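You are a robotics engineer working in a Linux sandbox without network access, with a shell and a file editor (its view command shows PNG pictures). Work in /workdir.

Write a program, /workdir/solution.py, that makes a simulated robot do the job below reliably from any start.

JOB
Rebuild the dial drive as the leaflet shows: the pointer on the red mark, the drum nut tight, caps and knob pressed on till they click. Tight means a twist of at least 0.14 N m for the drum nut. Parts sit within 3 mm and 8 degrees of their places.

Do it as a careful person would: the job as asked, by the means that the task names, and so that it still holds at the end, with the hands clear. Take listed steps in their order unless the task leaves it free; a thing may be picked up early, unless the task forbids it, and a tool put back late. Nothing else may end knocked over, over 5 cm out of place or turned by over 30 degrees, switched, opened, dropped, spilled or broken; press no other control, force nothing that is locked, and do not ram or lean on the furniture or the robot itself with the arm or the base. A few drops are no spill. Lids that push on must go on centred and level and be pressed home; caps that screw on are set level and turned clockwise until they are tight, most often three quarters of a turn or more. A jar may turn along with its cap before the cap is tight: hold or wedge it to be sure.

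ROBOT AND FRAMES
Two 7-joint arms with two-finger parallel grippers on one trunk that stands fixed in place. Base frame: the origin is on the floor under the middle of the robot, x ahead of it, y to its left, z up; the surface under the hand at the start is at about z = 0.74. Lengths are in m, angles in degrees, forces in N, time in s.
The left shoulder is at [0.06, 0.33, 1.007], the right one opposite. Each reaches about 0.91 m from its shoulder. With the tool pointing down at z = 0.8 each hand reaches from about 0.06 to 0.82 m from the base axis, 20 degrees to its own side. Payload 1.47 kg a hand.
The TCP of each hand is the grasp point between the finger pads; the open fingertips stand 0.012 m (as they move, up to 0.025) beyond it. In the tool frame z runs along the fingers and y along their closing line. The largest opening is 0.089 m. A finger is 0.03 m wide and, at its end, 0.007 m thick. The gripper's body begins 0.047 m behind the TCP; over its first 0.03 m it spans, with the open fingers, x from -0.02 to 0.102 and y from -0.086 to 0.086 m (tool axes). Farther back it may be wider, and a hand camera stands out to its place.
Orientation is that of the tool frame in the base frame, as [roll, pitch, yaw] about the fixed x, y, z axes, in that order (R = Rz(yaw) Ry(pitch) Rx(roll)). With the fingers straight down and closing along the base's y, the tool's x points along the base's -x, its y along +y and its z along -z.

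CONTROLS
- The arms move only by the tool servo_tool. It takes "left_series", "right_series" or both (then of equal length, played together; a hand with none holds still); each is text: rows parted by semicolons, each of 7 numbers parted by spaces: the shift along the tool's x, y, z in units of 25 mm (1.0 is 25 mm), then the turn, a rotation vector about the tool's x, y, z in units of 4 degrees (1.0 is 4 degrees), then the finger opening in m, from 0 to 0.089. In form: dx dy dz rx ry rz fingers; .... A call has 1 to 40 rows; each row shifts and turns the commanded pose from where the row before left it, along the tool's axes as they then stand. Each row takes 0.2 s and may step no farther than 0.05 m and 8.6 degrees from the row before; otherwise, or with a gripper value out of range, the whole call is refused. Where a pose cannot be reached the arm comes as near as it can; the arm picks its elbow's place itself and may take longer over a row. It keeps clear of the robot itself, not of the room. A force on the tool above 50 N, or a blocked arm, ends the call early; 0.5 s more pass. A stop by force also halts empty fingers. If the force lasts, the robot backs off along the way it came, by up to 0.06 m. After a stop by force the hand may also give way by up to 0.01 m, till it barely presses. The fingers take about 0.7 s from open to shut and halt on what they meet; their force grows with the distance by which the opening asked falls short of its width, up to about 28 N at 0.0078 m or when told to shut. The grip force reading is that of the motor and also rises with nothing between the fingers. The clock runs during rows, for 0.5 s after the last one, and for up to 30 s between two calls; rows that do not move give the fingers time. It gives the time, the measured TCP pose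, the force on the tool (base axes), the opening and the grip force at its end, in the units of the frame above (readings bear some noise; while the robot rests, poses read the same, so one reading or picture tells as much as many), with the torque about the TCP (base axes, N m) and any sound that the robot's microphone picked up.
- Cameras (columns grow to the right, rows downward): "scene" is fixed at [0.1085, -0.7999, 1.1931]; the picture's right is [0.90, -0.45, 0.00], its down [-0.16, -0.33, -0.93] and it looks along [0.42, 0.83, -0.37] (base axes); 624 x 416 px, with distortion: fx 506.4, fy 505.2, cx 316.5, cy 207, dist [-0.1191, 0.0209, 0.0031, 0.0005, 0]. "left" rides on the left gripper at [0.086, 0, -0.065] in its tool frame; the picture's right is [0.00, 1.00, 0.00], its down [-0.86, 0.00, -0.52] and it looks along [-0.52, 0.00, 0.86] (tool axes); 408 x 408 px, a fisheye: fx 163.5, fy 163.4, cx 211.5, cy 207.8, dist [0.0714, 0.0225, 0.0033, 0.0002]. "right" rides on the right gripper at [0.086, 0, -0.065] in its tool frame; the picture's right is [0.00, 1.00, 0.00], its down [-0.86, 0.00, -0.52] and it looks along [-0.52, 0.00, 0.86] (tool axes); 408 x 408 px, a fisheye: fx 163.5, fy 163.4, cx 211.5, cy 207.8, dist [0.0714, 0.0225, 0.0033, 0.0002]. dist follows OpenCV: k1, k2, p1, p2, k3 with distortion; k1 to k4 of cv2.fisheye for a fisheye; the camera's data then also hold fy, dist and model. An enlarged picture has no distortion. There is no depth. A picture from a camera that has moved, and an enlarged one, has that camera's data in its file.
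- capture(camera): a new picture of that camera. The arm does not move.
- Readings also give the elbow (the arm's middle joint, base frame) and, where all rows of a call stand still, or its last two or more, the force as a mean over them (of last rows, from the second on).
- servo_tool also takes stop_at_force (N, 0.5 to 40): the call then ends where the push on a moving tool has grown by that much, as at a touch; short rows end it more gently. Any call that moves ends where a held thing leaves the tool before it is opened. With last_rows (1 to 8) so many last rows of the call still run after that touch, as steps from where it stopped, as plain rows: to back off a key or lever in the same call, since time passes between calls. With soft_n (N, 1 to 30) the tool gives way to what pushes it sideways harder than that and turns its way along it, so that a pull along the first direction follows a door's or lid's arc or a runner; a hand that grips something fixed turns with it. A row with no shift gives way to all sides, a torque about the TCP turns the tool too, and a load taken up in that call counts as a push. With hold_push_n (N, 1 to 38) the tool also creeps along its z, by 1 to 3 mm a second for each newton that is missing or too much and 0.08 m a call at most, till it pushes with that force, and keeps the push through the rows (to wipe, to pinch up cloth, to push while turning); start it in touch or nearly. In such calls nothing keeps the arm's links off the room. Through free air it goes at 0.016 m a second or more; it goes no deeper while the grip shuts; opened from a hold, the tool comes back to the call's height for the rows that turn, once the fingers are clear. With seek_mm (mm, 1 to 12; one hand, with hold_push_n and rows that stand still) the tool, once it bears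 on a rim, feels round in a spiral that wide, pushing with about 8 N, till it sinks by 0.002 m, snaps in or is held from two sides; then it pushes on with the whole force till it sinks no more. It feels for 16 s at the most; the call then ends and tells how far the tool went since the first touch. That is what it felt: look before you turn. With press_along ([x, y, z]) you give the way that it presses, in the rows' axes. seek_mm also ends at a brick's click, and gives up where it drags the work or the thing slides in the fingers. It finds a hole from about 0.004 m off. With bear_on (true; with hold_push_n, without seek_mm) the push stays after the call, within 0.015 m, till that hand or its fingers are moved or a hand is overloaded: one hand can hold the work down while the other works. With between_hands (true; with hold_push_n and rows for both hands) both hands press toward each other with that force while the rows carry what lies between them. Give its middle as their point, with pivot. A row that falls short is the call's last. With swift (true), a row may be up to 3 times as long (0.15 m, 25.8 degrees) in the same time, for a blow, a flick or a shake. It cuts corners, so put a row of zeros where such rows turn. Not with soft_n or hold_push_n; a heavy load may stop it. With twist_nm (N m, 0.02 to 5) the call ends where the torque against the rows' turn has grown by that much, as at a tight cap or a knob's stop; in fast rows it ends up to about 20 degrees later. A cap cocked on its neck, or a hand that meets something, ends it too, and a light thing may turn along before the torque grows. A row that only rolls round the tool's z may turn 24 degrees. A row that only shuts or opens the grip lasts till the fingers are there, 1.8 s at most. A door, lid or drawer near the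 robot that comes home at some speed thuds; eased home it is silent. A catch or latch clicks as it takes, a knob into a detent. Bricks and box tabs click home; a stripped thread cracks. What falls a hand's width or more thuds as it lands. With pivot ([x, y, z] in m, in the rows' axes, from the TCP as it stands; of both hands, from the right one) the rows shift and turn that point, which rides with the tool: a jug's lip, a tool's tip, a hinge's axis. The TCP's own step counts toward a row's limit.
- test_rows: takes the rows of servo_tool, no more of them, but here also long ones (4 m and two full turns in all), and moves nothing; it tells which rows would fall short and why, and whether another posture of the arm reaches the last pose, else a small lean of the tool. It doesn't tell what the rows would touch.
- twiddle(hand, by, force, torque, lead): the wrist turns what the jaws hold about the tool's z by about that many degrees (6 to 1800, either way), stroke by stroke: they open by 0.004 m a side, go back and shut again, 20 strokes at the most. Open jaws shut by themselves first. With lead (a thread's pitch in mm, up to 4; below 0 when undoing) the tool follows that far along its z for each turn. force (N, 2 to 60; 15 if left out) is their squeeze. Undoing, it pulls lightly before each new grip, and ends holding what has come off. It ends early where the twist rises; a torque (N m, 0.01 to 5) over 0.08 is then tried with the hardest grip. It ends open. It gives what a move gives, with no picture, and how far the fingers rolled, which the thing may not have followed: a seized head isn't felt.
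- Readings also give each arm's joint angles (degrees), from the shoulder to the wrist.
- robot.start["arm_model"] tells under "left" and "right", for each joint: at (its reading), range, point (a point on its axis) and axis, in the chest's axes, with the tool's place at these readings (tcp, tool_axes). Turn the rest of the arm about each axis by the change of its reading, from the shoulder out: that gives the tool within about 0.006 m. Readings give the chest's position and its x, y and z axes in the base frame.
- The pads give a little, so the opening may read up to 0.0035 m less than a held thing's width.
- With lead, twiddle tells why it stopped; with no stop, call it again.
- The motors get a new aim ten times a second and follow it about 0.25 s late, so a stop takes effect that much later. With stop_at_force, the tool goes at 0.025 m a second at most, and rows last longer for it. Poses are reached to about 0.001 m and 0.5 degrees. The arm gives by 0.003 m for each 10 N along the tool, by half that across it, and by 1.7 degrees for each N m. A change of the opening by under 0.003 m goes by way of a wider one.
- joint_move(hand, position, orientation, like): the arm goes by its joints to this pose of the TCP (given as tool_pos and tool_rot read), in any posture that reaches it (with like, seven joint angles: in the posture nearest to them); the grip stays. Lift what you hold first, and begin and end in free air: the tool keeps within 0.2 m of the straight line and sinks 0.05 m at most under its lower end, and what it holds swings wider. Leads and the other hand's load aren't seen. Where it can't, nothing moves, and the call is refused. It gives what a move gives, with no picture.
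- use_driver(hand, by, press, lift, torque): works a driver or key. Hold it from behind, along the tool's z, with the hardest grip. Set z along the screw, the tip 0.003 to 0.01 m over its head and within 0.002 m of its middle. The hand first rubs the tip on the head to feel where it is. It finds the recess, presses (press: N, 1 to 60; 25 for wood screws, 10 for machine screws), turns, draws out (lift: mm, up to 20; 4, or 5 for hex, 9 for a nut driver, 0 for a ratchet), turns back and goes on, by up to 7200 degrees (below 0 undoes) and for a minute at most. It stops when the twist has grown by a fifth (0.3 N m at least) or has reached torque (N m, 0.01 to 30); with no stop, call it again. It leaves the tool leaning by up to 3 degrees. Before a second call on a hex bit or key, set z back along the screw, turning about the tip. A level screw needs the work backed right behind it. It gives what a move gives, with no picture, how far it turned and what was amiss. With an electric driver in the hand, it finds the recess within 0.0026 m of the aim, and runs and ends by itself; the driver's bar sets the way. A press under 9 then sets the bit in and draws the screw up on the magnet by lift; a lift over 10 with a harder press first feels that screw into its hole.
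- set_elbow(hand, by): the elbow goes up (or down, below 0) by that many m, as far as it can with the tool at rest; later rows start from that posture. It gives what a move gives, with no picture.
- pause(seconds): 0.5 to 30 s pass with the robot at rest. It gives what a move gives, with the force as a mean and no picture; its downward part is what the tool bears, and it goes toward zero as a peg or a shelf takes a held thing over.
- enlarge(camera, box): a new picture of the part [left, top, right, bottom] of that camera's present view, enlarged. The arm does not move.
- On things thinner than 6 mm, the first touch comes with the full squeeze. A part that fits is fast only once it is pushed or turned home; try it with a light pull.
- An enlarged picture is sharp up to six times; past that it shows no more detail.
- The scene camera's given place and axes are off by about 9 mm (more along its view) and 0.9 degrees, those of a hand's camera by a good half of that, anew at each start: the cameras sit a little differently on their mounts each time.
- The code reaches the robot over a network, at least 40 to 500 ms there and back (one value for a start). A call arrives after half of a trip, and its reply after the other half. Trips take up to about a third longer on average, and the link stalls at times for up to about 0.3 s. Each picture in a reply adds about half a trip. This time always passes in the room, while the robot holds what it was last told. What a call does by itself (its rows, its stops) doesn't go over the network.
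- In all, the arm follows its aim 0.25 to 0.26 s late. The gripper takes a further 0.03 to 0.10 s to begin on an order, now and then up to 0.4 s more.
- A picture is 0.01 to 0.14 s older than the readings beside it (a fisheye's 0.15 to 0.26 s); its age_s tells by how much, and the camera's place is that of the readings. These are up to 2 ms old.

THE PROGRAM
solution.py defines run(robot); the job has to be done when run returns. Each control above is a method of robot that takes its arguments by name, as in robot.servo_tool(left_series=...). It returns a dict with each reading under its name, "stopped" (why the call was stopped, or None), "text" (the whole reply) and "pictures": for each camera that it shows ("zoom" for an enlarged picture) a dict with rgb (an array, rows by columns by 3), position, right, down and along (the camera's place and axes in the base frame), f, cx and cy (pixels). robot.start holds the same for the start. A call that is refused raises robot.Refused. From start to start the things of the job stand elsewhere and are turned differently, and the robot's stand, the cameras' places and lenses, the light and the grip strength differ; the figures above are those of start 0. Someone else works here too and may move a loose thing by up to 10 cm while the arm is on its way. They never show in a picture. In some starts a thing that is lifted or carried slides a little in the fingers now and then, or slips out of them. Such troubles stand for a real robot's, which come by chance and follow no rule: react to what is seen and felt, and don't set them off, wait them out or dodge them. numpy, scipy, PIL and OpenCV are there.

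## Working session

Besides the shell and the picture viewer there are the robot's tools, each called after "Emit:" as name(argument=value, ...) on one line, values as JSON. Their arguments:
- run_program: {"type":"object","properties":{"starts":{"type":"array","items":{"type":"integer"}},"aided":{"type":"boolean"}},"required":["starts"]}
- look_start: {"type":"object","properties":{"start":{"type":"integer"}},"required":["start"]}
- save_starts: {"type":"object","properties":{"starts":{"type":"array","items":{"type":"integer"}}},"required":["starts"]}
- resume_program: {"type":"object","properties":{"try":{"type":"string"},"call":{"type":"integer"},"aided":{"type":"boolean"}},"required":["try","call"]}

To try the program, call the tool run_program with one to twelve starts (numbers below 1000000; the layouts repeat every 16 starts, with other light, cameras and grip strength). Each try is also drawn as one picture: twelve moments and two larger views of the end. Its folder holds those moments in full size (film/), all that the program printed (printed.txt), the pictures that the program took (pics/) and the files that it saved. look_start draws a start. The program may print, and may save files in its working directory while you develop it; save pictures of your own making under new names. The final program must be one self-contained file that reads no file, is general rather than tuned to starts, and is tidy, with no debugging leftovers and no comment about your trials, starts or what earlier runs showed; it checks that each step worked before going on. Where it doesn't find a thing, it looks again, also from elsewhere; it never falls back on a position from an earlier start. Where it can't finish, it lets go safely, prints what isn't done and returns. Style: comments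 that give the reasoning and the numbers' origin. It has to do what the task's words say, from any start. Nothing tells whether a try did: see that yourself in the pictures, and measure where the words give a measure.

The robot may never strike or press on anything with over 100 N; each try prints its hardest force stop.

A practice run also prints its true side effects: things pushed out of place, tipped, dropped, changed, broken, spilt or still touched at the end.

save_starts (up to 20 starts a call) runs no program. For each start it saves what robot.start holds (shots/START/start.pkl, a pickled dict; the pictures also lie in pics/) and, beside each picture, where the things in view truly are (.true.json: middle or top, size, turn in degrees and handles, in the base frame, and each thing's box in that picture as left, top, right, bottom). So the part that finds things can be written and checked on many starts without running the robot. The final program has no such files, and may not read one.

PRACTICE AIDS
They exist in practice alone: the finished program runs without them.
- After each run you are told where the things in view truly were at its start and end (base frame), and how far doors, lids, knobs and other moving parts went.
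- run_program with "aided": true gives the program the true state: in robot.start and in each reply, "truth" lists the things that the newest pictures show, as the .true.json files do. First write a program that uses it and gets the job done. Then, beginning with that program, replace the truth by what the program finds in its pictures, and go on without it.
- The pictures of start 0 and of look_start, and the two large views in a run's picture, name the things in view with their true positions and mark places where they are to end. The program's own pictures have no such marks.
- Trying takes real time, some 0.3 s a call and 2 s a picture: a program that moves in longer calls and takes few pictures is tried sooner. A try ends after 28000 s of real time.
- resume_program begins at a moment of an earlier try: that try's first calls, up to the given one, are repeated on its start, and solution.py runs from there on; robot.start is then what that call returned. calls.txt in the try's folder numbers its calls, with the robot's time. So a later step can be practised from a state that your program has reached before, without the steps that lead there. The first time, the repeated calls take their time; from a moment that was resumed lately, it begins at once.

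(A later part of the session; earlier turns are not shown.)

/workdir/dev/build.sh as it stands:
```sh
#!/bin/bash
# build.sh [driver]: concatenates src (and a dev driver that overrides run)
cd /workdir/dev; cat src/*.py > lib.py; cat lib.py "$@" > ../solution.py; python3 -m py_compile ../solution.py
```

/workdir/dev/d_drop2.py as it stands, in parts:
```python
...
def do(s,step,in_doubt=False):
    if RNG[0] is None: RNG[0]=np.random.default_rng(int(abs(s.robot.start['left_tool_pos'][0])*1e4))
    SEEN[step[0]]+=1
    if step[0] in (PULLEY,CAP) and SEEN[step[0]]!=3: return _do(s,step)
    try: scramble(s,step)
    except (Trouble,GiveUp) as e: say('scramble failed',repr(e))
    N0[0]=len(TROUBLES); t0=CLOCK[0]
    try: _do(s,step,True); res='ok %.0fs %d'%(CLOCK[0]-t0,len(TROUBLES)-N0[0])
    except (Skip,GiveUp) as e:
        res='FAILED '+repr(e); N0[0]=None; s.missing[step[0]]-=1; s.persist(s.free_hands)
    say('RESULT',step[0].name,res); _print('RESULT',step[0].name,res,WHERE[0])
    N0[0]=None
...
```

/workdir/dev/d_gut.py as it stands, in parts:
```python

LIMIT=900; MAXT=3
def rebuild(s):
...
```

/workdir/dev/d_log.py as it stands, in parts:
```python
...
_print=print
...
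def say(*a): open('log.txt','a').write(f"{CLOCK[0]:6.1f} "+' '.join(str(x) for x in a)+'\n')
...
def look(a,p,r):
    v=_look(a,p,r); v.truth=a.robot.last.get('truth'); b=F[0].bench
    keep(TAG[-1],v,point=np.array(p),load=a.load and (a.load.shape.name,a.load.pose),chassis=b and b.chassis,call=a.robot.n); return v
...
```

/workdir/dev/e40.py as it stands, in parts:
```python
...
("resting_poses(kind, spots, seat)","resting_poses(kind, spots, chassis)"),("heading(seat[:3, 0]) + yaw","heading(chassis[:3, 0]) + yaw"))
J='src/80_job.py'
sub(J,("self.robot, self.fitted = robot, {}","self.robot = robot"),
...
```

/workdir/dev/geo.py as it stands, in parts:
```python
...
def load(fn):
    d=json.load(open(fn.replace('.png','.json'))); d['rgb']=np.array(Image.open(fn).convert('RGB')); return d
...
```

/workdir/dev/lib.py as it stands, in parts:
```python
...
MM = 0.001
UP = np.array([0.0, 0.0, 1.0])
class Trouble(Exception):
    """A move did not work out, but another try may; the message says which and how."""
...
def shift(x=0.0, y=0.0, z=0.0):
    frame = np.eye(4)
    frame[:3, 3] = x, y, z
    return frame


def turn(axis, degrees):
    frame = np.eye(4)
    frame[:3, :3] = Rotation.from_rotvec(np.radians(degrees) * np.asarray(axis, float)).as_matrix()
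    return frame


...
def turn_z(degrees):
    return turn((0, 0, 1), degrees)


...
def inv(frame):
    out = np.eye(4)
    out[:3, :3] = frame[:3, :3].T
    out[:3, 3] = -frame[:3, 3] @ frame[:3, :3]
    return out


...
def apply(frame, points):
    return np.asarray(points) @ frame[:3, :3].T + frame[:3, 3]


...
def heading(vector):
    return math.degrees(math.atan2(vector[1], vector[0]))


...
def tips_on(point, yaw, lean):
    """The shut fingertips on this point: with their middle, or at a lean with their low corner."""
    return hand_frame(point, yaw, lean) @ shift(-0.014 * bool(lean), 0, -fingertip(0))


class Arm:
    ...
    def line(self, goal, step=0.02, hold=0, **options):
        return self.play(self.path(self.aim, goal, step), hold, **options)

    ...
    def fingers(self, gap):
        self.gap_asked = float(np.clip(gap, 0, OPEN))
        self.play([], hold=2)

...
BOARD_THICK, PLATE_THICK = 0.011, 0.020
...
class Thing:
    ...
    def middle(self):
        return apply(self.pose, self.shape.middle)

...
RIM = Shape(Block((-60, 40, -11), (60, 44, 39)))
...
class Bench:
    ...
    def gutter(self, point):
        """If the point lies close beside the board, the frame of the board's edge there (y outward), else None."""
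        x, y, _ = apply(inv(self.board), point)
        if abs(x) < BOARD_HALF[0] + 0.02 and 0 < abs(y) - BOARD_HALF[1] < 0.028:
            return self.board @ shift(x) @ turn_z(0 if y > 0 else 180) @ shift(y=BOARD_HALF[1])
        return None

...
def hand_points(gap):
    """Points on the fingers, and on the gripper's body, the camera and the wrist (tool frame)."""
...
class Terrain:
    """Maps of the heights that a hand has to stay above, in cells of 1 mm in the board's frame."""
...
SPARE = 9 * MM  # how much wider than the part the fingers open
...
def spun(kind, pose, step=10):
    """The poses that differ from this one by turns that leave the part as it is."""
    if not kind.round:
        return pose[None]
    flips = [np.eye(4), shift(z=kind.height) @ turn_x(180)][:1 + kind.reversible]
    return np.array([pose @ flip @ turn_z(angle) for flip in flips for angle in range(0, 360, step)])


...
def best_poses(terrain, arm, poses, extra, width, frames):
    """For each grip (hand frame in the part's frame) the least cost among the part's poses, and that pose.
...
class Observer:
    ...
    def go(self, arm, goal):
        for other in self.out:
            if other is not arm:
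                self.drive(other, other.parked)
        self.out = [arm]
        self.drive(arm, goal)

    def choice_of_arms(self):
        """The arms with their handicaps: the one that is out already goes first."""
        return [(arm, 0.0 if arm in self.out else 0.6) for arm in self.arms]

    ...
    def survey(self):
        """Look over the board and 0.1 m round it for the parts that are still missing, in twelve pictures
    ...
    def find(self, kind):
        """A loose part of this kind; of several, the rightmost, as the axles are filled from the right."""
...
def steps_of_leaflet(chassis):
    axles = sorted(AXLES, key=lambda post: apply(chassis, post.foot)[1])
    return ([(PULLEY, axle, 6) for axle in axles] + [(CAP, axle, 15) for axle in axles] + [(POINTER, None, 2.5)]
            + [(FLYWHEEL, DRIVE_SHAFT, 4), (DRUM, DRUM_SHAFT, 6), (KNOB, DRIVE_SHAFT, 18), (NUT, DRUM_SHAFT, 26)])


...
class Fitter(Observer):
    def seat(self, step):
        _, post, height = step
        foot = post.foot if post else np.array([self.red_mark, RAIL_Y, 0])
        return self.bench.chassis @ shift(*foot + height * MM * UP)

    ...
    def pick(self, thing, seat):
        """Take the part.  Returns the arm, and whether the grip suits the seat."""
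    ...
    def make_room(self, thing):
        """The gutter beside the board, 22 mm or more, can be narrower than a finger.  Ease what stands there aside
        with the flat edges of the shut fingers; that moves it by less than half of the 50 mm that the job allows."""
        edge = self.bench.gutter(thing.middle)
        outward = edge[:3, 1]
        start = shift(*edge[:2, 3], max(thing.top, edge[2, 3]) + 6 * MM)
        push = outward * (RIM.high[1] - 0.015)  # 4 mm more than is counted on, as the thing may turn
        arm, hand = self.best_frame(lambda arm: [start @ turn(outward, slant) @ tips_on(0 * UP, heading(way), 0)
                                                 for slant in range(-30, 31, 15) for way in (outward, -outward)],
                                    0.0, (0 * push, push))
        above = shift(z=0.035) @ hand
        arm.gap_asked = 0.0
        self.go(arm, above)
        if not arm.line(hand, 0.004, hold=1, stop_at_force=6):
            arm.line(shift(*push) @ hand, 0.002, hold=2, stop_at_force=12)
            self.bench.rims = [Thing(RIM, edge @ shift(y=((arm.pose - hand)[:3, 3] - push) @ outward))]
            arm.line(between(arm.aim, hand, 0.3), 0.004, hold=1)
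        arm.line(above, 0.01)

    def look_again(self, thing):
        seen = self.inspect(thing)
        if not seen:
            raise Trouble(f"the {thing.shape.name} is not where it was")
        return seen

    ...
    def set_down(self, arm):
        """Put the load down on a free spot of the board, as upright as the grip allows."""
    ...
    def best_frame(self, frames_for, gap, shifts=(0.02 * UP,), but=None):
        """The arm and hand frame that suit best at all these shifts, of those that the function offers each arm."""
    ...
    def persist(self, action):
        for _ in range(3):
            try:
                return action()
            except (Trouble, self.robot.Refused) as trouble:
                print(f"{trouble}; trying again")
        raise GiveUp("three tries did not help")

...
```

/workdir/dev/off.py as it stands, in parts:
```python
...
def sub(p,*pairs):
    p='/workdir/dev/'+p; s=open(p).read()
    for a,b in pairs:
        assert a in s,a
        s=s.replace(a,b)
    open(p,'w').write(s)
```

View /workdir/pics/m.png

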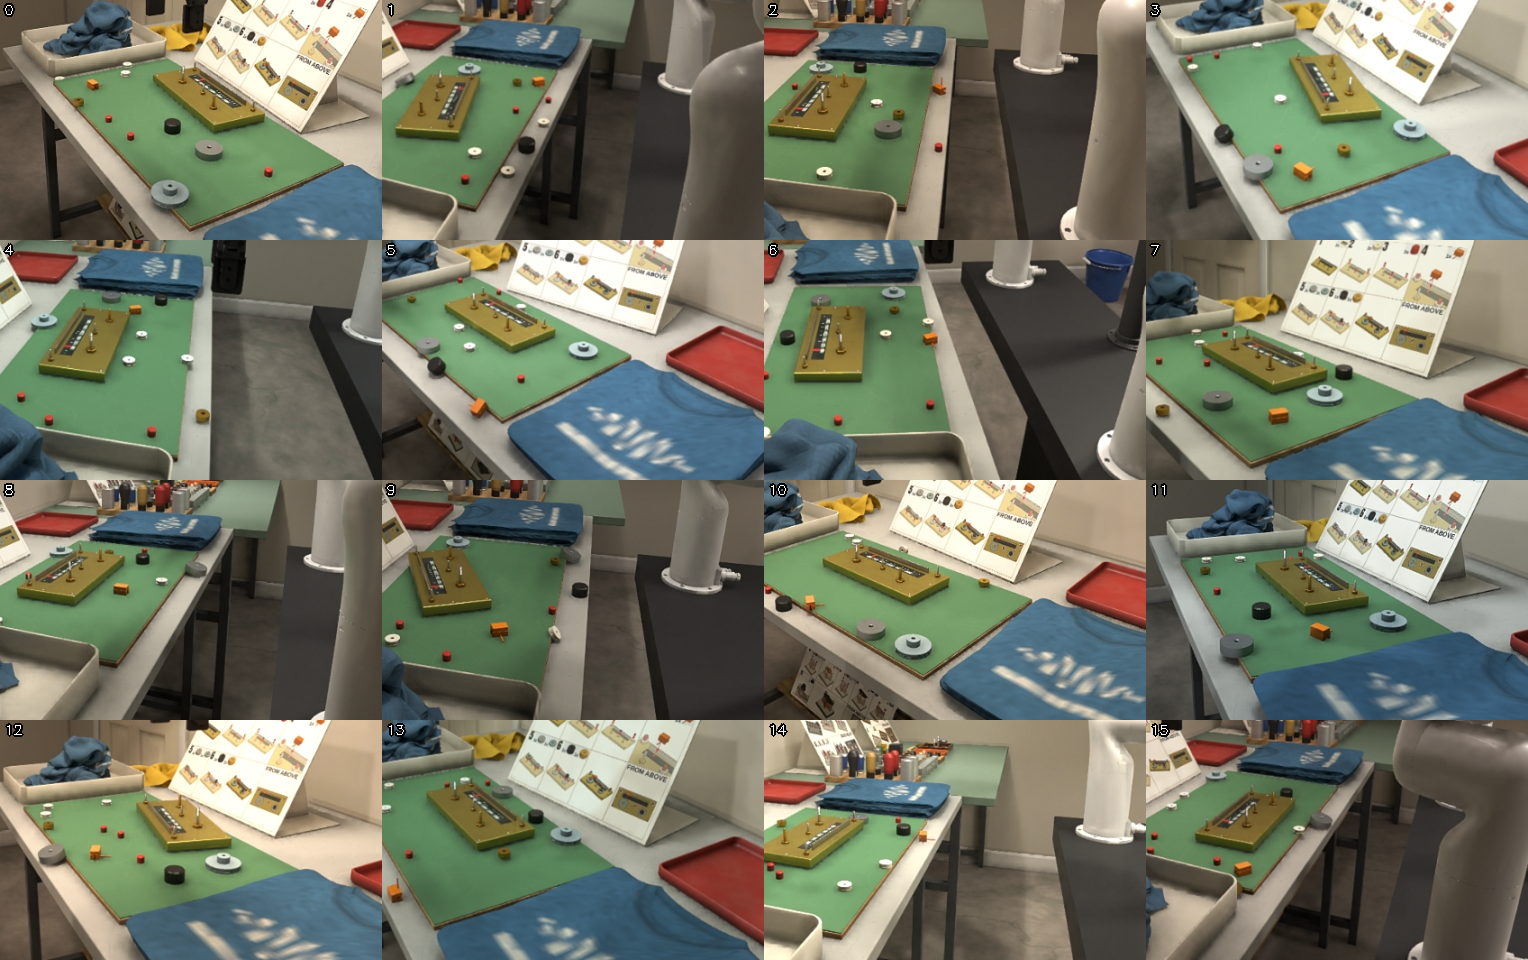

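```bash
cd /workdir/dev; cat > d_rgut.py <<'EOF'

LIMIT=1000; MAXT=20
class Skip(BaseException): pass
N0=[None]
_p2=print
def print(*a):
    _p2(*a)
    if N0[0] is not None and len(TROUBLES)-N0[0]>2: raise Skip()
def truth_near(s,arm,kind,p):
    arm.look(p,.1); T=[t for t in s.robot.last['truth'] if t['name'].split()[-1]==kind.name]
    return [((apply(inv(s.bench.board),t['centre'])*1000).round().tolist(),t['tilt']) for t in T if np.linalg.norm(np.array(t['centre'])-p)<.06]
def stage(s,step,x,out):
    kind=step[0]
    for _ in range(3):
        arm,direct=s.pick(s.find(kind),s.seat(step))
        at=s.bench.board@shift(x,-.28-out,.006)
        T=Terrain(s.bench); T.clutter=T.clutter*0-BOARD_THICK
        P=spun(kind,at) if kind.round else np.array([at@turn_z(a) for a in range(0,360,90)])
        across=abs((P@inv(arm.load.pose))[:,:3,1]@s.bench.board[:3,1])
        cost,pose=best_poses(T,arm,P,5*across,arm.width,inv(arm.load.pose)[None])
        if np.isfinite(cost[0]) and arm.side=='right': break
        s.set_down(arm); s.choice_of_arms=lambda:[(s.arms[1],0.)]
    else: raise Trouble('cannot stage')
    s.__dict__.pop('choice_of_arms',None)
    hand=pose[0]@inv(arm.load.pose)
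    s.go(arm,shift(z=.04)@hand); arm.line(hand,.004,stop_at_force=3)
    arm.fingers(arm.width+SPARE); arm.load=None; arm.line(shift(z=.05)@arm.aim,hold=5)
    return truth_near(s,arm,kind,at[:3,3])
def rebuild(s):
    s.persist(s.get_bearings); s.persist(s.survey)
    steps=steps_of_leaflet(s.bench.chassis)
    R=np.random.default_rng(int(abs(s.robot.start['left_tool_pos'][0])*1e4))
    ys={k:min([t.middle[1] for t in s.bench.loose if t.shape is steps[k][0] and t.standing],default=9)+R.uniform(0,.25) for k in (0,3,6,9,10)}
    for k in sorted(sorted(ys,key=ys.get)[:3]):
        step=steps[k]
        try: where=stage(s,step,R.uniform(-.1,.08),R.uniform(.004,.012))
        except (Trouble,GiveUp) as e: say('stage failed',repr(e)); s.__dict__.pop('choice_of_arms',None); s.persist(s.free_hands); continue
        say('STAGED',step[0].name,where)
        N0[0]=len(TROUBLES); t0=CLOCK[0]
        try:
            s.survey()
            s.do(step); res='ok %.0fs %d'%(CLOCK[0]-t0,len(TROUBLES)-N0[0])
        except (Skip,GiveUp) as e:
            res='FAILED '+repr(e); N0[0]=None; s.missing[step[0]]-=1; s.persist(s.free_hands)
        say('RESULT',step[0].name,res); _print('RESULT',step[0].name,res,where); N0[0]=None
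def insert(s,arm,step):
    s.set_down(arm); return True
def finish(s,step,arm=None):
    if arm: s.bench.loose.append(s.look_again(s.bench.loose[-1])); s.bench.loose.pop(); raise Done()
    return False,None
class Done(BaseException): pass
_do=Fitter.do
def do(s,step):
    try: _do(s,step)
    except Done: pass
Fitter.insert=insert; Fitter.finish=finish; Fitter.do=do
Fitter.rebuild=rebuild
Fitter.withdraw=lambda s:None
EOF
./build.sh d_log.py d_rgut.py
```

```text
(no output)
```

Emit:
run_program(starts=[16,19,20,22,23,27], aided=true)

```text
start 16: the program crashed; ended at 1000 s after 509 calls; force stops 0; side effects: none; picture: runs/051_start16/film.png
truly, at the start (base frame, m): dial drive chassis middle [0.68, -0.084, 0.781], turned -95.0 degrees; nylon pulley middle [0.622, 0.16, 0.755], turned -165.0 degrees; nylon pulley middle [0.592, 0.114, 0.755], turned 78.0 degrees; nylon pulley middle [0.442, 0.177, 0.744], turned 123.0 degrees; cord drum middle [0.431, -0.326, 0.761], turned 92.0 degrees; zinc flywheel middle [0.557, -0.259, 0.758], turned -84.0 degrees; orange pointer middle [0.498, 0.084, 0.759], turned 96.0 degrees; red axle cap middle [0.452, -0.074, 0.757], turned 106.0 degrees; red axle cap middle [0.459, -0.152, 0.757], turned 121.0 degrees; red axle cap middle [0.605, -0.356, 0.757], turned 109.0 degrees; drum nut middle [0.426, 0.018, 0.757], turned 176.0 degrees; black drive knob middle [0.545, -0.162, 0.761], turned -26.0 degrees; green job board middle [0.585, -0.115, 0.745], turned -90.0 degrees; blue t-shirt middle [0.622, 0.338, 0.788]; wash basket middle [0.6, 0.33, 0.765], turned -180.0 degrees
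truly, at the end (base frame, m): dial drive chassis middle [0.68, -0.084, 0.781], turned -95.0 degrees; nylon pulley middle [0.622, 0.16, 0.755], turned -165.0 degrees; nylon pulley middle [0.592, 0.114, 0.755], turned 78.0 degrees; nylon pulley middle [0.442, 0.177, 0.744], turned 123.0 degrees; cord drum middle [0.431, -0.326, 0.761], turned 92.0 degrees; zinc flywheel middle [0.557, -0.259, 0.758], turned -84.0 degrees; orange pointer middle [0.498, 0.084, 0.759], turned 96.0 degrees; red axle cap middle [0.452, -0.074, 0.757], turned 106.0 degrees; red axle cap middle [0.496, 0.027, 0.757], turned 134.0 degrees; red axle cap middle [0.484, -0.024, 0.757], turned -137.0 degrees; drum nut middle [0.58, -0.407, 0.746], turned 74.0 degrees; black drive knob middle [0.555, -0.006, 0.761], turned 21.0 degrees; folded blue t-shirt middle [0.602, -0.563, 0.749], turned -91.0 degrees; folded blue t-shirt middle [0.586, -0.572, 0.769], turned -88.0 degrees; green job board middle [0.585, -0.115, 0.745], turned -90.0 degrees; red tray middle [0.91, -0.545, 0.751], turned -90.0 degrees
RESULT cap ok 211s 0 [([-96.0, -292.0, -5.0], 87)]
RESULT knob ok 186s 0 [([4.0, -290.0, 6.0], 27)]
nut: a finger met something beside the nut; looking again
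nut: a finger met something beside the nut; looking again
EXC SystemExit('limit')
Traceback (most recent call last):
  File "solution.py", line 2139, in wrapped
    try: body(Spy(robot))
         ~~~~^^^^^^^^^^^^
  File "solution.py", line 2052, in run
    fitter.rebuild()
    ~~~~~~~~~~~~~~^^
  File "solution.py", line 2187, in rebuild
    s.do(step); res='ok %.0fs %d'%(CLOCK[0]-t0,len(TROUBLES)-N0[0])
    ~~~~^^^^^^
  File "solution.py", line 2199, in do
    try: _do(s,step)
         ~~~^^^^^^^^
  File "solution.py", line 2098, in g
    try: r=f(s,*a,**k)
           ~^^^^^^^^^^
  File "solution.py", line 1994, in do
    arm, direct = self.pick(self.find(kind), self.seat(step))
                  ~~~~~~~~~^^^^^^^^^^^^^^^^^^^^^^^^^^^^^^^^^^
  File "solution.py", line 2098, in g
    try: r=f(s,*a,**k)
           ~^^^^^^^^^^
  File "solution.py", line 1673, in pick
    view, others = arm.look(thing.middle, kind.radius + 0.02), self.bench.things(thing)
                   ~~~~~~~~^^^^^^^^^^^^^^^^^^^^^^^^^^^^^^^^^^
  File "solution.py", line 2106, in look
    v=_look(a,p,r); v.truth=a.robot.last.get('truth'); b=F[0].bench
  File "solution.py", line 337, in look
    reply = self.robot.enlarge(camera=self.side, box=[u - half, v - half, u + half, v + half])
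  File "solution.py", line 2075, in g
    if CLOCK[0]>LIMIT or len(TROUBLES)>MAXT: raise SystemExit('limit')
                                             ^^^^^^^^^^^^^^^^^^^^^^^^^
SystemExit: limit

During handling of the above exception, another exception occurred:

Traceback (most recent call last):
  File "solution.py", line 2145, in run
    def run(robot): wrapped(_run,robot)
                    ~~~~~~~^^^^^^^^^^^^
  File "solution.py", line 2140, in wrapped
    except BaseException as e: say('EXC',traceback.format_exc()); print('EXC',repr(e))
                                                                  ~~~~~^^^^^^^^^^^^^^^
  File "solution.py", line 2153, in print
    if N0[0] is not None and len(TROUBLES)-N0[0]>2: raise Skip()
                                                    ^^^^^^^^^^^^
<run_path>.Skip

start 19: the program ran to its end; ended at 1002 s after 498 calls; force stops 0; side effects: none; picture: runs/051_start19/film.png
truly, at the start (base frame, m): dial drive chassis middle [0.678, -0.016, 0.781], turned 75.0 degrees; nylon pulley middle [0.556, -0.022, 0.755], turned 56.0 degrees; nylon pulley middle [0.624, 0.246, 0.755], turned -37.0 degrees; nylon pulley middle [0.435, 0.188, 0.755], turned -173.0 degrees; cord drum middle [0.722, -0.217, 0.761], turned 108.0 degrees; zinc flywheel middle [0.426, -0.202, 0.758], turned 9.0 degrees; orange pointer middle [0.494, -0.24, 0.759], turned 110.0 degrees; red axle cap middle [0.508, 0.228, 0.757], turned 168.0 degrees; red axle cap middle [0.441, 0.234, 0.757], turned 38.0 degrees; red axle cap middle [0.477, -0.171, 0.757], turned -114.0 degrees; drum nut middle [0.576, -0.221, 0.757], turned 18.0 degrees; black drive knob middle [0.409, -0.09, 0.756], turned 50.0 degrees; green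 job board middle [0.585, -0.015, 0.745], turned -90.0 degrees; folded blue t-shirt middle [0.584, -0.464, 0.769], turned -89.0 degrees; folded blue t-shirt middle [0.601, -0.459, 0.749], turned -91.0 degrees
truly, at the end (base frame, m): dial drive chassis middle [0.678, -0.016, 0.781], turned 75.0 degrees; nylon pulley middle [0.556, -0.022, 0.755], turned 56.0 degrees; nylon pulley middle [0.624, 0.246, 0.755], turned -37.0 degrees; nylon pulley middle [0.435, 0.188, 0.755], turned -173.0 degrees; cord drum middle [0.722, -0.217, 0.761], turned 108.0 degrees; zinc flywheel middle [0.426, -0.202, 0.758], turned 9.0 degrees; orange pointer middle [0.495, 0.024, 0.759], turned 75.0 degrees; red axle cap middle [0.508, 0.228, 0.757], turned 168.0 degrees; red axle cap middle [0.441, 0.234, 0.757], turned 38.0 degrees; red axle cap middle [0.505, -0.301, 0.746], turned -180.0 degrees; drum nut middle [0.538, -0.302, 0.751], turned 11.0 degrees; black drive knob middle [0.409, -0.09, 0.756], turned 50.0 degrees; folded blue t-shirt middle [0.601, -0.46, 0.749], turned -91.0 degrees; folded blue t-shirt middle [0.586, -0.477, 0.769], turned -87.0 degrees; green job board middle [0.585, -0.015, 0.745], turned -90.0 degrees; screening can middle [0.57, -0.69, 0.796], turned -90.0 degrees
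cap: a finger met something beside the cap; looking again
cap: a finger met something beside the cap; looking again
cap: a finger met something beside the cap; looking again
RESULT cap FAILED Skip() [([-81.0, -286.0, -6.0], 90)]
RESULT pointer ok 173s 0 [([40.0, -289.0, 2.0], 33)]
EXC SystemExit('limit')

start 20: the program ran to its end; ended at 631 s after 353 calls; force stops 0; side effects: none; picture: runs/051_start20/film.png
truly, at the start (base frame, m): dial drive chassis middle [0.671, -0.115, 0.781], turned -90.0 degrees; nylon pulley middle [0.473, -0.091, 0.755], turned -62.0 degrees; nylon pulley middle [0.572, -0.168, 0.755], turned -6.0 degrees; nylon pulley middle [0.58, -0.059, 0.755], turned 106.0 degrees; cord drum middle [0.793, -0.178, 0.761], turned -166.0 degrees; zinc flywheel middle [0.676, -0.346, 0.758], turned -16.0 degrees; orange pointer middle [0.609, -0.292, 0.759], turned 23.0 degrees; red axle cap middle [0.512, 0.129, 0.757], turned 68.0 degrees; red axle cap middle [0.731, 0.096, 0.757], turned 31.0 degrees; red axle cap middle [0.667, 0.14, 0.757], turned -140.0 degrees; drum nut middle [0.439, 0.063, 0.746], turned -121.0 degrees; black drive knob middle [0.552, -0.354, 0.761], turned 32.0 degrees; folded blue t-shirt middle [0.634, -0.564, 0.769], turned -89.0 degrees; green job board middle [0.635, -0.115, 0.745], turned -90.0 degrees; folded blue t-shirt middle [0.651, -0.559, 0.749], turned -91.0 degrees
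truly, at the end (base frame, m): dial drive chassis middle [0.671, -0.115, 0.781], turned -90.0 degrees; nylon pulley middle [0.473, -0.091, 0.755], turned -62.0 degrees; nylon pulley middle [0.522, -0.004, 0.755], turned 9.0 degrees; nylon pulley middle [0.58, -0.059, 0.755], turned 106.0 degrees; cord drum middle [0.793, -0.178, 0.761], turned -166.0 degrees; zinc flywheel middle [0.676, -0.346, 0.758], turned -16.0 degrees; orange pointer middle [0.515, 0.065, 0.759], turned -90.0 degrees; red axle cap middle [0.512, 0.129, 0.757], turned 68.0 degrees; red axle cap middle [0.731, 0.096, 0.757], turned 31.0 degrees; red axle cap middle [0.667, 0.14, 0.757], turned -140.0 degrees; drum nut middle [0.439, 0.063, 0.746], turned -121.0 degrees; black drive knob middle [0.52, -0.061, 0.761], turned 70.0 degrees; green job board middle [0.635, -0.115, 0.745], turned -90.0 degrees; wash basket middle [0.65, 0.33, 0.765], turned -180.0 degrees; blue t-shirt middle [0.672, 0.338, 0.788]
RESULT pulley ok 161s 0 [([64.0, -290.0, -1.0], 34)]
RESULT pointer ok 129s 0 [([34.0, -298.0, 8.0], 40)]
RESULT knob ok 122s 0 [([73.0, -291.0, 6.0], 31)]

start 22: the program ran to its end; ended at 778 s after 419 calls; force stops 0; side effects: none; picture: runs/051_start22/film.png
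truly, at the start (base frame, m): dial drive chassis middle [0.52, -0.009, 0.781], turned -92.0 degrees; nylon pulley middle [0.414, -0.031, 0.755], turned -104.0 degrees; nylon pulley middle [0.319, -0.077, 0.755], turned -136.0 degrees; nylon pulley middle [0.617, 0.255, 0.755], turned -141.0 degrees; cord drum middle [0.384, -0.226, 0.761], turned -101.0 degrees; zinc flywheel middle [0.56, -0.191, 0.758], turned 175.0 degrees; orange pointer middle [0.323, 0.005, 0.759], turned -164.0 degrees; red axle cap middle [0.354, 0.197, 0.757], turned 162.0 degrees; red axle cap middle [0.641, 0.103, 0.757], turned 118.0 degrees; red axle cap middle [0.503, 0.229, 0.757], turned 108.0 degrees; drum nut middle [0.388, -0.134, 0.757], turned 94.0 degrees; black drive knob middle [0.617, -0.022, 0.761], turned -105.0 degrees; green job board middle [0.484, -0.008, 0.745], turned -92.0 degrees; blue t-shirt middle [0.522, 0.438, 0.788]; wash basket middle [0.5, 0.43, 0.765], turned -180.0 degrees; dial drive leaflet middle [0.816, -0.006, 0.873], turned -99.0 degrees
truly, at the end (base frame, m): dial drive chassis middle [0.52, -0.009, 0.781], turned -92.0 degrees; nylon pulley middle [0.414, -0.031, 0.755], turned -104.0 degrees; nylon pulley middle [0.395, 0.045, 0.755], turned -118.0 degrees; nylon pulley middle [0.617, 0.255, 0.755], turned -141.0 degrees; cord drum middle [0.384, -0.226, 0.761], turned -101.0 degrees; zinc flywheel middle [0.56, -0.191, 0.758], turned 175.0 degrees; orange pointer middle [0.381, 0.132, 0.759], turned -92.0 degrees; red axle cap middle [0.354, 0.197, 0.757], turned 162.0 degrees; red axle cap middle [0.641, 0.103, 0.757], turned 118.0 degrees; red axle cap middle [0.503, 0.229, 0.757], turned 108.0 degrees; drum nut middle [0.402, -0.107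, 0.757], turned 99.0 degrees; black drive knob middle [0.617, -0.022, 0.761], turned -105.0 degrees; green job board middle [0.484, -0.008, 0.745], turned -92.0 degrees; folded blue t-shirt middle [0.501, -0.466, 0.749], turned -92.0 degrees; folded blue t-shirt middle [0.482, -0.478, 0.769], turned -91.0 degrees; blue t-shirt middle [0.522, 0.438, 0.788]
RESULT pulley ok 158s 0 [([54.0, -286.0, -0.0], 39)]
RESULT pointer ok 232s 0 [([-62.0, -295.0, 2.0], 90)]
RESULT nut ok 146s 0 [([55.0, -290.0, -3.0], 19)]

start 23: the program ran to its end; ended at 729 s after 399 calls; force stops 0; side effects: none; picture: runs/051_start23/film.png
truly, at the start (base frame, m): dial drive chassis middle [0.533, -0.158, 0.781], turned -91.0 degrees; nylon pulley middle [0.496, 0.024, 0.755], turned 142.0 degrees; nylon pulley middle [0.531, 0.108, 0.755], turned 143.0 degrees; nylon pulley middle [0.624, -0.165, 0.755], turned 180.0 degrees; cord drum middle [0.529, -0.348, 0.761], turned -165.0 degrees; zinc flywheel middle [0.376, -0.268, 0.758], turned -176.0 degrees; orange pointer middle [0.424, -0.358, 0.759], turned 161.0 degrees; red axle cap middle [0.447, -0.102, 0.757], turned 13.0 degrees; red axle cap middle [0.373, -0.038, 0.757], turned -55.0 degrees; red axle cap middle [0.58, 0.055, 0.757], turned 177.0 degrees; drum nut middle [0.297, -0.232, 0.746], turned 118.0 degrees; black drive knob middle [0.623, -0.297, 0.761], turned 78.0 degrees; folded blue t-shirt middle [0.484, -0.614, 0.769], turned -89.0 degrees; folded blue t-shirt middle [0.501, -0.609, 0.749], turned -91.0 degrees; green job board middle [0.497, -0.157, 0.745], turned -91.0 degrees; blue t-shirt middle [0.522, 0.288, 0.788]
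truly, at the end (base frame, m): dial drive chassis middle [0.533, -0.158, 0.781], turned -91.0 degrees; nylon pulley middle [0.496, 0.024, 0.755], turned 142.0 degrees; nylon pulley middle [0.531, 0.108, 0.755], turned 143.0 degrees; nylon pulley middle [0.385, -0.113, 0.755], turned 141.0 degrees; cord drum middle [0.529, -0.348, 0.761], turned -165.0 degrees; zinc flywheel middle [0.376, -0.268, 0.758], turned -176.0 degrees; orange pointer middle [0.401, 0.046, 0.759], turned -91.0 degrees; red axle cap middle [0.447, -0.102, 0.757], turned 13.0 degrees; red axle cap middle [0.373, -0.038, 0.757], turned -55.0 degrees; red axle cap middle [0.58, 0.055, 0.757], turned 177.0 degrees; drum nut middle [0.297, -0.232, 0.746], turned 118.0 degrees; black drive knob middle [0.421, -0.013, 0.761], turned 135.0 degrees; green job board middle [0.497, -0.157, 0.745], turned -91.0 degrees; wash basket middle [0.5, 0.28, 0.765], turned -180.0 degrees; blue t-shirt middle [0.522, 0.288, 0.788]; dial drive leaflet middle [0.842, -0.164, 0.873], turned -86.0 degrees
RESULT pulley ok 113s 0 [([-32.0, -295.0, -8.0], 0)]
pointer: the pointer is not where it was; looking again
RESULT pointer ok 258s 1 [([-62.0, -306.0, 1.0], 90)]
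RESULT knob ok 131s 0 [([-14.0, -292.0, 5.0], 30)]

start 27: the program ran to its end; ended at 785 s after 405 calls; force stops 0; side effects: none; picture: runs/051_start27/film.png
truly, at the start (base frame, m): dial drive chassis middle [0.671, 0.035, 0.781], turned -90.0 degrees; nylon pulley middle [0.601, 0.248, 0.755], turned -101.0 degrees; nylon pulley middle [0.78, 0.203, 0.755], turned -163.0 degrees; nylon pulley middle [0.525, 0.269, 0.755], turned 110.0 degrees; cord drum middle [0.72, -0.171, 0.761], turned -54.0 degrees; zinc flywheel middle [0.473, -0.169, 0.758], turned -85.0 degrees; orange pointer middle [0.61, -0.168, 0.759], turned 112.0 degrees; red axle cap middle [0.707, 0.198, 0.757], turned 0.0 degrees; red axle cap middle [0.499, 0.056, 0.757], turned -164.0 degrees; red axle cap middle [0.751, 0.239, 0.757], turned 172.0 degrees; drum nut middle [0.504, 0.184, 0.757], turned 70.0 degrees; black drive knob middle [0.544, -0.07, 0.761], turned -172.0 degrees; green job board middle [0.635, 0.035, 0.745], turned -90.0 degrees
truly, at the end (base frame, m): dial drive chassis middle [0.671, 0.035, 0.781], turned -90.0 degrees; nylon pulley middle [0.601, 0.248, 0.755], turned -101.0 degrees; nylon pulley middle [0.78, 0.203, 0.755], turned -163.0 degrees; nylon pulley middle [0.525, 0.269, 0.755], turned 110.0 degrees; cord drum middle [0.72, -0.171, 0.761], turned -54.0 degrees; zinc flywheel middle [0.473, -0.169, 0.758], turned -85.0 degrees; orange pointer middle [0.525, 0.067, 0.759], turned -90.0 degrees; red axle cap middle [0.707, 0.198, 0.757], turned 0.0 degrees; red axle cap middle [0.516, -0.004, 0.757], turned -173.0 degrees; red axle cap middle [0.751, 0.239, 0.757], turned 172.0 degrees; drum nut middle [0.504, 0.184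, 0.757], turned 70.0 degrees; black drive knob middle [0.521, -0.073, 0.761], turned -169.0 degrees; green job board middle [0.635, 0.035, 0.745], turned -90.0 degrees; folded blue t-shirt middle [0.653, -0.419, 0.749], turned -90.0 degrees; folded blue t-shirt middle [0.638, -0.426, 0.769], turned -87.0 degrees; dial drive leaflet middle [0.934, 0.111, 0.873], turned -86.0 degrees
RESULT cap ok 120s 0 [([-82.0, -288.0, -6.0], 0)]
RESULT pointer ok 274s 0 [([59.0, -302.0, 5.0], 90)]
RESULT knob ok 134s 0 [([14.0, -293.0, 4.0], 26)]
```

```bash
cd /workdir; ./dev/build.sh; awk '/STAGED nut/{f=1} f' runs/051_start16/log.txt | grep -v "recognise\|chassis seen\|File\|^  *~\|^  *\^" | cut -c1-190 | head -70; echo ======; awk '/STAGED cap/{f=1} /RESULT/{f=0} f' runs/051_start19/log.txt | grep -v "recognise\|chassis seen\|check_seat\|locate_ch\|glance" | cut -c1-190 | head -70
```

```text
 642.6 STAGED nut [([-4.0, -292.0, -5.0], 0)]
 719.8   inspect <cap [484.2 -23.7 757. ] t90F> -> <cap [484.4 -23.9 757. ] t90F> 
 719.8 survey -> None board [ 585.3 -113.9  751.2] <flywheel [ 557.2 -258.3  758.2] t0F> <nut [ 579.9 -406.7  746.7] t0F> <cap [451.9 -73.7 757.2] t0F> <pulley [591.7 114.5 755.7] t0F> <pull
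 719.8     make_room RAISED OutOfReach('neither hand has room there')
 719.8     plan <nut [ 579.9 -406.7  746.7] t0F> [666.6 -20.3 797.2] -> (Plan 4.4r w22 a20 h20 r103 x8 True) 
 746.1       #387  r {'stop_at_force': 6} z778.4 F [0.8, -0.3, 0.1] gap 0.0305 STOP  
 748.6     grasp RAISED Trouble('a finger met something beside the nut')
 748.6   pick RAISED Trouble('a finger met something beside the nut')
 748.6 PRINT nut: a finger met something beside the nut; looking again
 751.5   free_hands -> None 
 756.6   locate_chassis -> None 
 806.4 TRAVEL [675.2 -17.7 927.6] [566.9 -35.2 941.1] h0.812 got [563.9 -42.8 939.6] ang 0.2 post [[0.579, 64.401, 62.986], [0.569, 67.316, 80.783]] [37.0, 38.3, -13.6, 75.8, 22.5, 52.2, -12
 842.8     inspect <cap [484.1 -24.1 757.3] t90F> -> <cap [484.1 -24.  757.4] t90F> 
 854.5     inspect <pulley [442.4 174.8 754.1] t21> -> <pulley [441.9 176.6 744.7] t0F> 
 854.5   survey -> None board [ 585.  -114.   751.2] <cap [451.8 -74.  757.2] t0F> <flywheel [ 557.4 -258.5  758.2] t0F> <pulley [591.5 114.4 755.7] t0F> <pulley [621.4 160.3 755.7] t0F> <nu
 854.5     make_room RAISED OutOfReach('neither hand has room there')
 854.5     plan <nut [ 579.6 -406.6  746.7] t0F> [666.6 -20.3 797.2] -> (Plan 5.2r w22 a20 h20 r288 x-8 True) 
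 879.0       #452  r {'stop_at_force': 6} z777.8 F [-0.9, 0.5, 1.3] gap 0.0302 STOP  
 881.5     grasp RAISED Trouble('a finger met something beside the nut')
 881.5   pick RAISED Trouble('a finger met something beside the nut')
 881.5 PRINT nut: a finger met something beside the nut; looking again
 884.3   free_hands -> None 
 893.7   locate_chassis -> None 
 937.6 TRAVEL [566.4 120.1 942.8] [702.5 124.  943. ] h0.802 got [698.8 130.2 946.6] ang 0.4 post [[0.489, 106.29, 71.203], [0.587, 107.086, 75.463]] [37.4, 13.6, -20.7, 105.5, 16.9, 59.8, -
 978.3     inspect <cap [484.  -23.9 756.9] t90F> -> <cap [484.2 -24.1 757.4] t90F> 
 978.3   survey -> None board [ 584.8 -113.9  751.2] <flywheel [ 557.3 -258.6  758.2] t0F> <drum [ 431.  -325.6  761.2] t0F> <pulley [621.6 160.2 755.7] t0F> <cap [451.7 -73.7 757.2] t0F> <n
 978.3     make_room RAISED OutOfReach('neither hand has room there')
 978.3     plan <nut [ 579.7 -406.5  746.7] t0F> [666.6 -20.3 797.2] -> (Plan 6.2r w22 a30 h30 r291 x-10 True) 
1000.3 EXC Traceback (most recent call last):
    try: body(Spy(robot))
    fitter.rebuild()
    s.do(step); res='ok %.0fs %d'%(CLOCK[0]-t0,len(TROUBLES)-N0[0])
    try: _do(s,step)
    try: r=f(s,*a,**k)
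    arm, direct = self.pick(self.find(kind), self.seat(step))
    try: r=f(s,*a,**k)
    view, others = arm.look(thing.middle, kind.radius + 0.02), self.bench.things(thing)
    v=_look(a,p,r); v.truth=a.robot.last.get('truth'); b=F[0].bench
    reply = self.robot.enlarge(camera=self.side, box=[u - half, v - half, u + half, v + half])
    if CLOCK[0]>LIMIT or len(TROUBLES)>MAXT: raise SystemExit('limit')
SystemExit: limit

1000.3 PRINT EXC SystemExit('limit')
======
 185.9 STAGED cap [([-81.0, -286.0, -6.0], 90)]
 263.4   inspect <knob [408.8 -89.4 756.1] t27> -> <knob [409.3 -89.7 756.6] t27> 
 286.2   inspect <cap [ 504.8 -300.6  746.7] t90F> -> <cap [ 505.2 -300.5  746.7] t90F> 
 286.2 survey -> None board [584.4 -14.3 751.8] <cap [508.1 228.3 757.8] t0F> <nut [ 576.1 -220.5  758.3] t0F> <pulley [556.  -21.5 756.3] t0F> <flywheel [ 426.2 -201.3  758.8] t0F> <drum [ 
 294.2       #152  r {} z818.5 F [0.2, -0.7, -0.1] gap 0.0   
 296.9       #153  r {'stop_at_force': 6} z784.6 F [-1.2, -0.7, -0.6] gap 0.0   
 301.0       #154  r {'stop_at_force': 12} z783.9 F [-1.2, 0.5, 0.7] gap 0.0   
 302.5       #155  r {} z783.9 F [-1.9, -0.8, 3.7] gap 0.0   
 304.2       #156  r {} z819.1 F [-0.6, -0.2, 0.5] gap 0.0   
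 304.2     make_room <cap [ 505.2 -300.5  746.7] t90F> -> None [array([-0.08, -0.28,  0.  ])]
 314.6     inspect <cap [ 505.2 -300.5  746.7] t90F> -> <cap [ 505.2 -300.6  746.7] t90F> 
 314.6     plan <cap [ 505.2 -300.6  746.7] t90F> [ 608.1 -113.8  786.8] -> (Plan 20.5r w13 a100 h11 r110 x11 False) 
 331.0       #169  r {'stop_at_force': 6} z783.3 F [-0.2, -0.3, 0.2] gap 0.0214 STOP  
 333.4     grasp RAISED Trouble('a finger met something beside the cap')
 333.4   pick RAISED Trouble('a finger met something beside the cap')
 333.4 PRINT cap: a finger met something beside the cap; looking again
 336.2   free_hands -> None 
 348.9     unwind -> None right [173.8, -58.7, -115.1, 69.4, -51.8, 80.8, -125.2] [22.3, -18.6, -2.0, 123.7, -0.7, 75.0, -129.3]
 397.2     unwind -> None left [167.0, -45.4, -127.9, 77.5, -30.4, 58.9, -54.2] [22.5, -18.8, -2.1, 123.9, -0.8, 74.8, -129.1]
 432.9     inspect <knob [409.3 -89.8 756.6] t27> -> <knob [409.2 -89.7 756.5] t28> 
 457.5     inspect <cap [ 504.6 -300.7  747. ] t90F> -> <cap [ 505.1 -300.4  747. ] t90F> 
 457.5   survey -> None board [585.6 -14.6 751.8] <pulley [555.9 -21.7 756.3] t0F> <drum [ 721.9 -216.4  761.8] t0F> <cap [441.1 234.2 757.8] t0F> <flywheel [ 426.1 -201.8  758.8] t0F> <knob
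 457.5     make_room RAISED OutOfReach('neither hand has room there')
 457.5     plan <cap [ 505.1 -300.4  747. ] t90F> [ 608.1 -113.8  786.8] -> (Plan 22.3r w13 a100 h11 r285 x-11 False) 
 480.5       #240  r {'stop_at_force': 6} z783.0 F [0.3, -0.3, 1.8] gap 0.0215 STOP  
 482.9     grasp RAISED Trouble('a finger met something beside the cap')
 482.9   pick RAISED Trouble('a finger met something beside the cap')
 482.9 PRINT cap: a finger met something beside the cap; looking again
 485.7   free_hands -> None 
 582.4     inspect <cap [ 504.8 -300.8  746.6] t90F> -> <cap [ 505.4 -300.7  746.6] t90F> 
 598.4     inspect <knob [408.7 -90.  755.6] t34> -> <knob [409.4 -89.5 756.2] t28> 
 598.4   survey -> None board [585.9 -15.2 751.8] <nut [ 575.9 -220.9  758.3] t0F> <cap [507.9 228.2 757.8] t0F> <drum [ 721.6 -216.9  761.8] t0F> <flywheel [ 426.1 -201.6  758.8] t0F> <pull
 598.4     make_room RAISED OutOfReach('neither hand has room there')
 598.4     plan <cap [ 505.4 -300.7  746.6] t90F> [ 608.1 -113.8  786.8] -> (Plan 23.2r w13 a100 h10 r108 x11 False) 
 618.5       #308  r {'stop_at_force': 6} z782.7 F [-0.1, 0.2, 1.4] gap 0.0219 STOP  
 621.0     grasp RAISED Trouble('a finger met something beside the cap')
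 621.0   pick RAISED Trouble('a finger met something beside the cap')
 621.0 PRINT cap: a finger met something beside the cap; looking again
 623.7 free_hands -> None 
```

```bash
cd /workdir/dev; python3 - <<'EOF'
from off import sub
sub('src/80_job.py',
('''        edge = self.bench.gutter(thing.middle)
        outward = edge[:3, 1]
        start = shift(*edge[:2, 3], max(thing.top, edge[2, 3]) + 6 * MM)
        push = outward * (RIM.high[1] - 0.015)  # 4 mm more than is counted on, as the thing may turn
        arm, hand = self.best_frame(lambda arm: [start @ turn(outward, slant) @ tips_on(0 * UP, heading(way), 0)
                                                 for slant in range(-30, 31, 15) for way in (outward, -outward)],
                                    0.0, (0 * push, push))
''','''        edge, self.bench.rims = self.bench.gutter(thing.middle), []
        outward = edge[:3, 1]
        push = outward * (RIM.high[1] - 0.015)  # 4 mm more than is counted on, as the thing may turn
        level = max(thing.top, edge[2, 3]) + 2 * MM  # as low as can be: of a stack, the lowest layer has to move too
        slanted = [turn(outward, slant) @ tips_on(0 * UP, heading(way), 0)
                   for slant in range(-30, 31, 15) for way in (outward, -outward)]
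        frames = [shift(*edge[:2, 3], level - apply(frame, hand_points(0)[0])[:, 2].min()) @ frame for frame in slanted]
        arm, hand = self.best_frame(lambda arm: frames, 0.0, (0 * push, push))
'''))
sub('d_rgut.py',
("LIMIT=1000","LIMIT=900"),
("for k in sorted(sorted(ys,key=ys.get)[:3]):","for k in (3,10):"),
("R.uniform(.004,.012))","R.uniform(.005,.013))"),
("if N0[0] is not None and len(TROUBLES)-N0[0]>2: raise Skip()","if N0[0] is not None and len(TROUBLES)-N0[0]>1 and a[0]!='EXC': raise Skip()"))
EOF
./build.sh d_log.py d_rgut.py; awk 'length>120' lib.py
```

```text
(no output)
```

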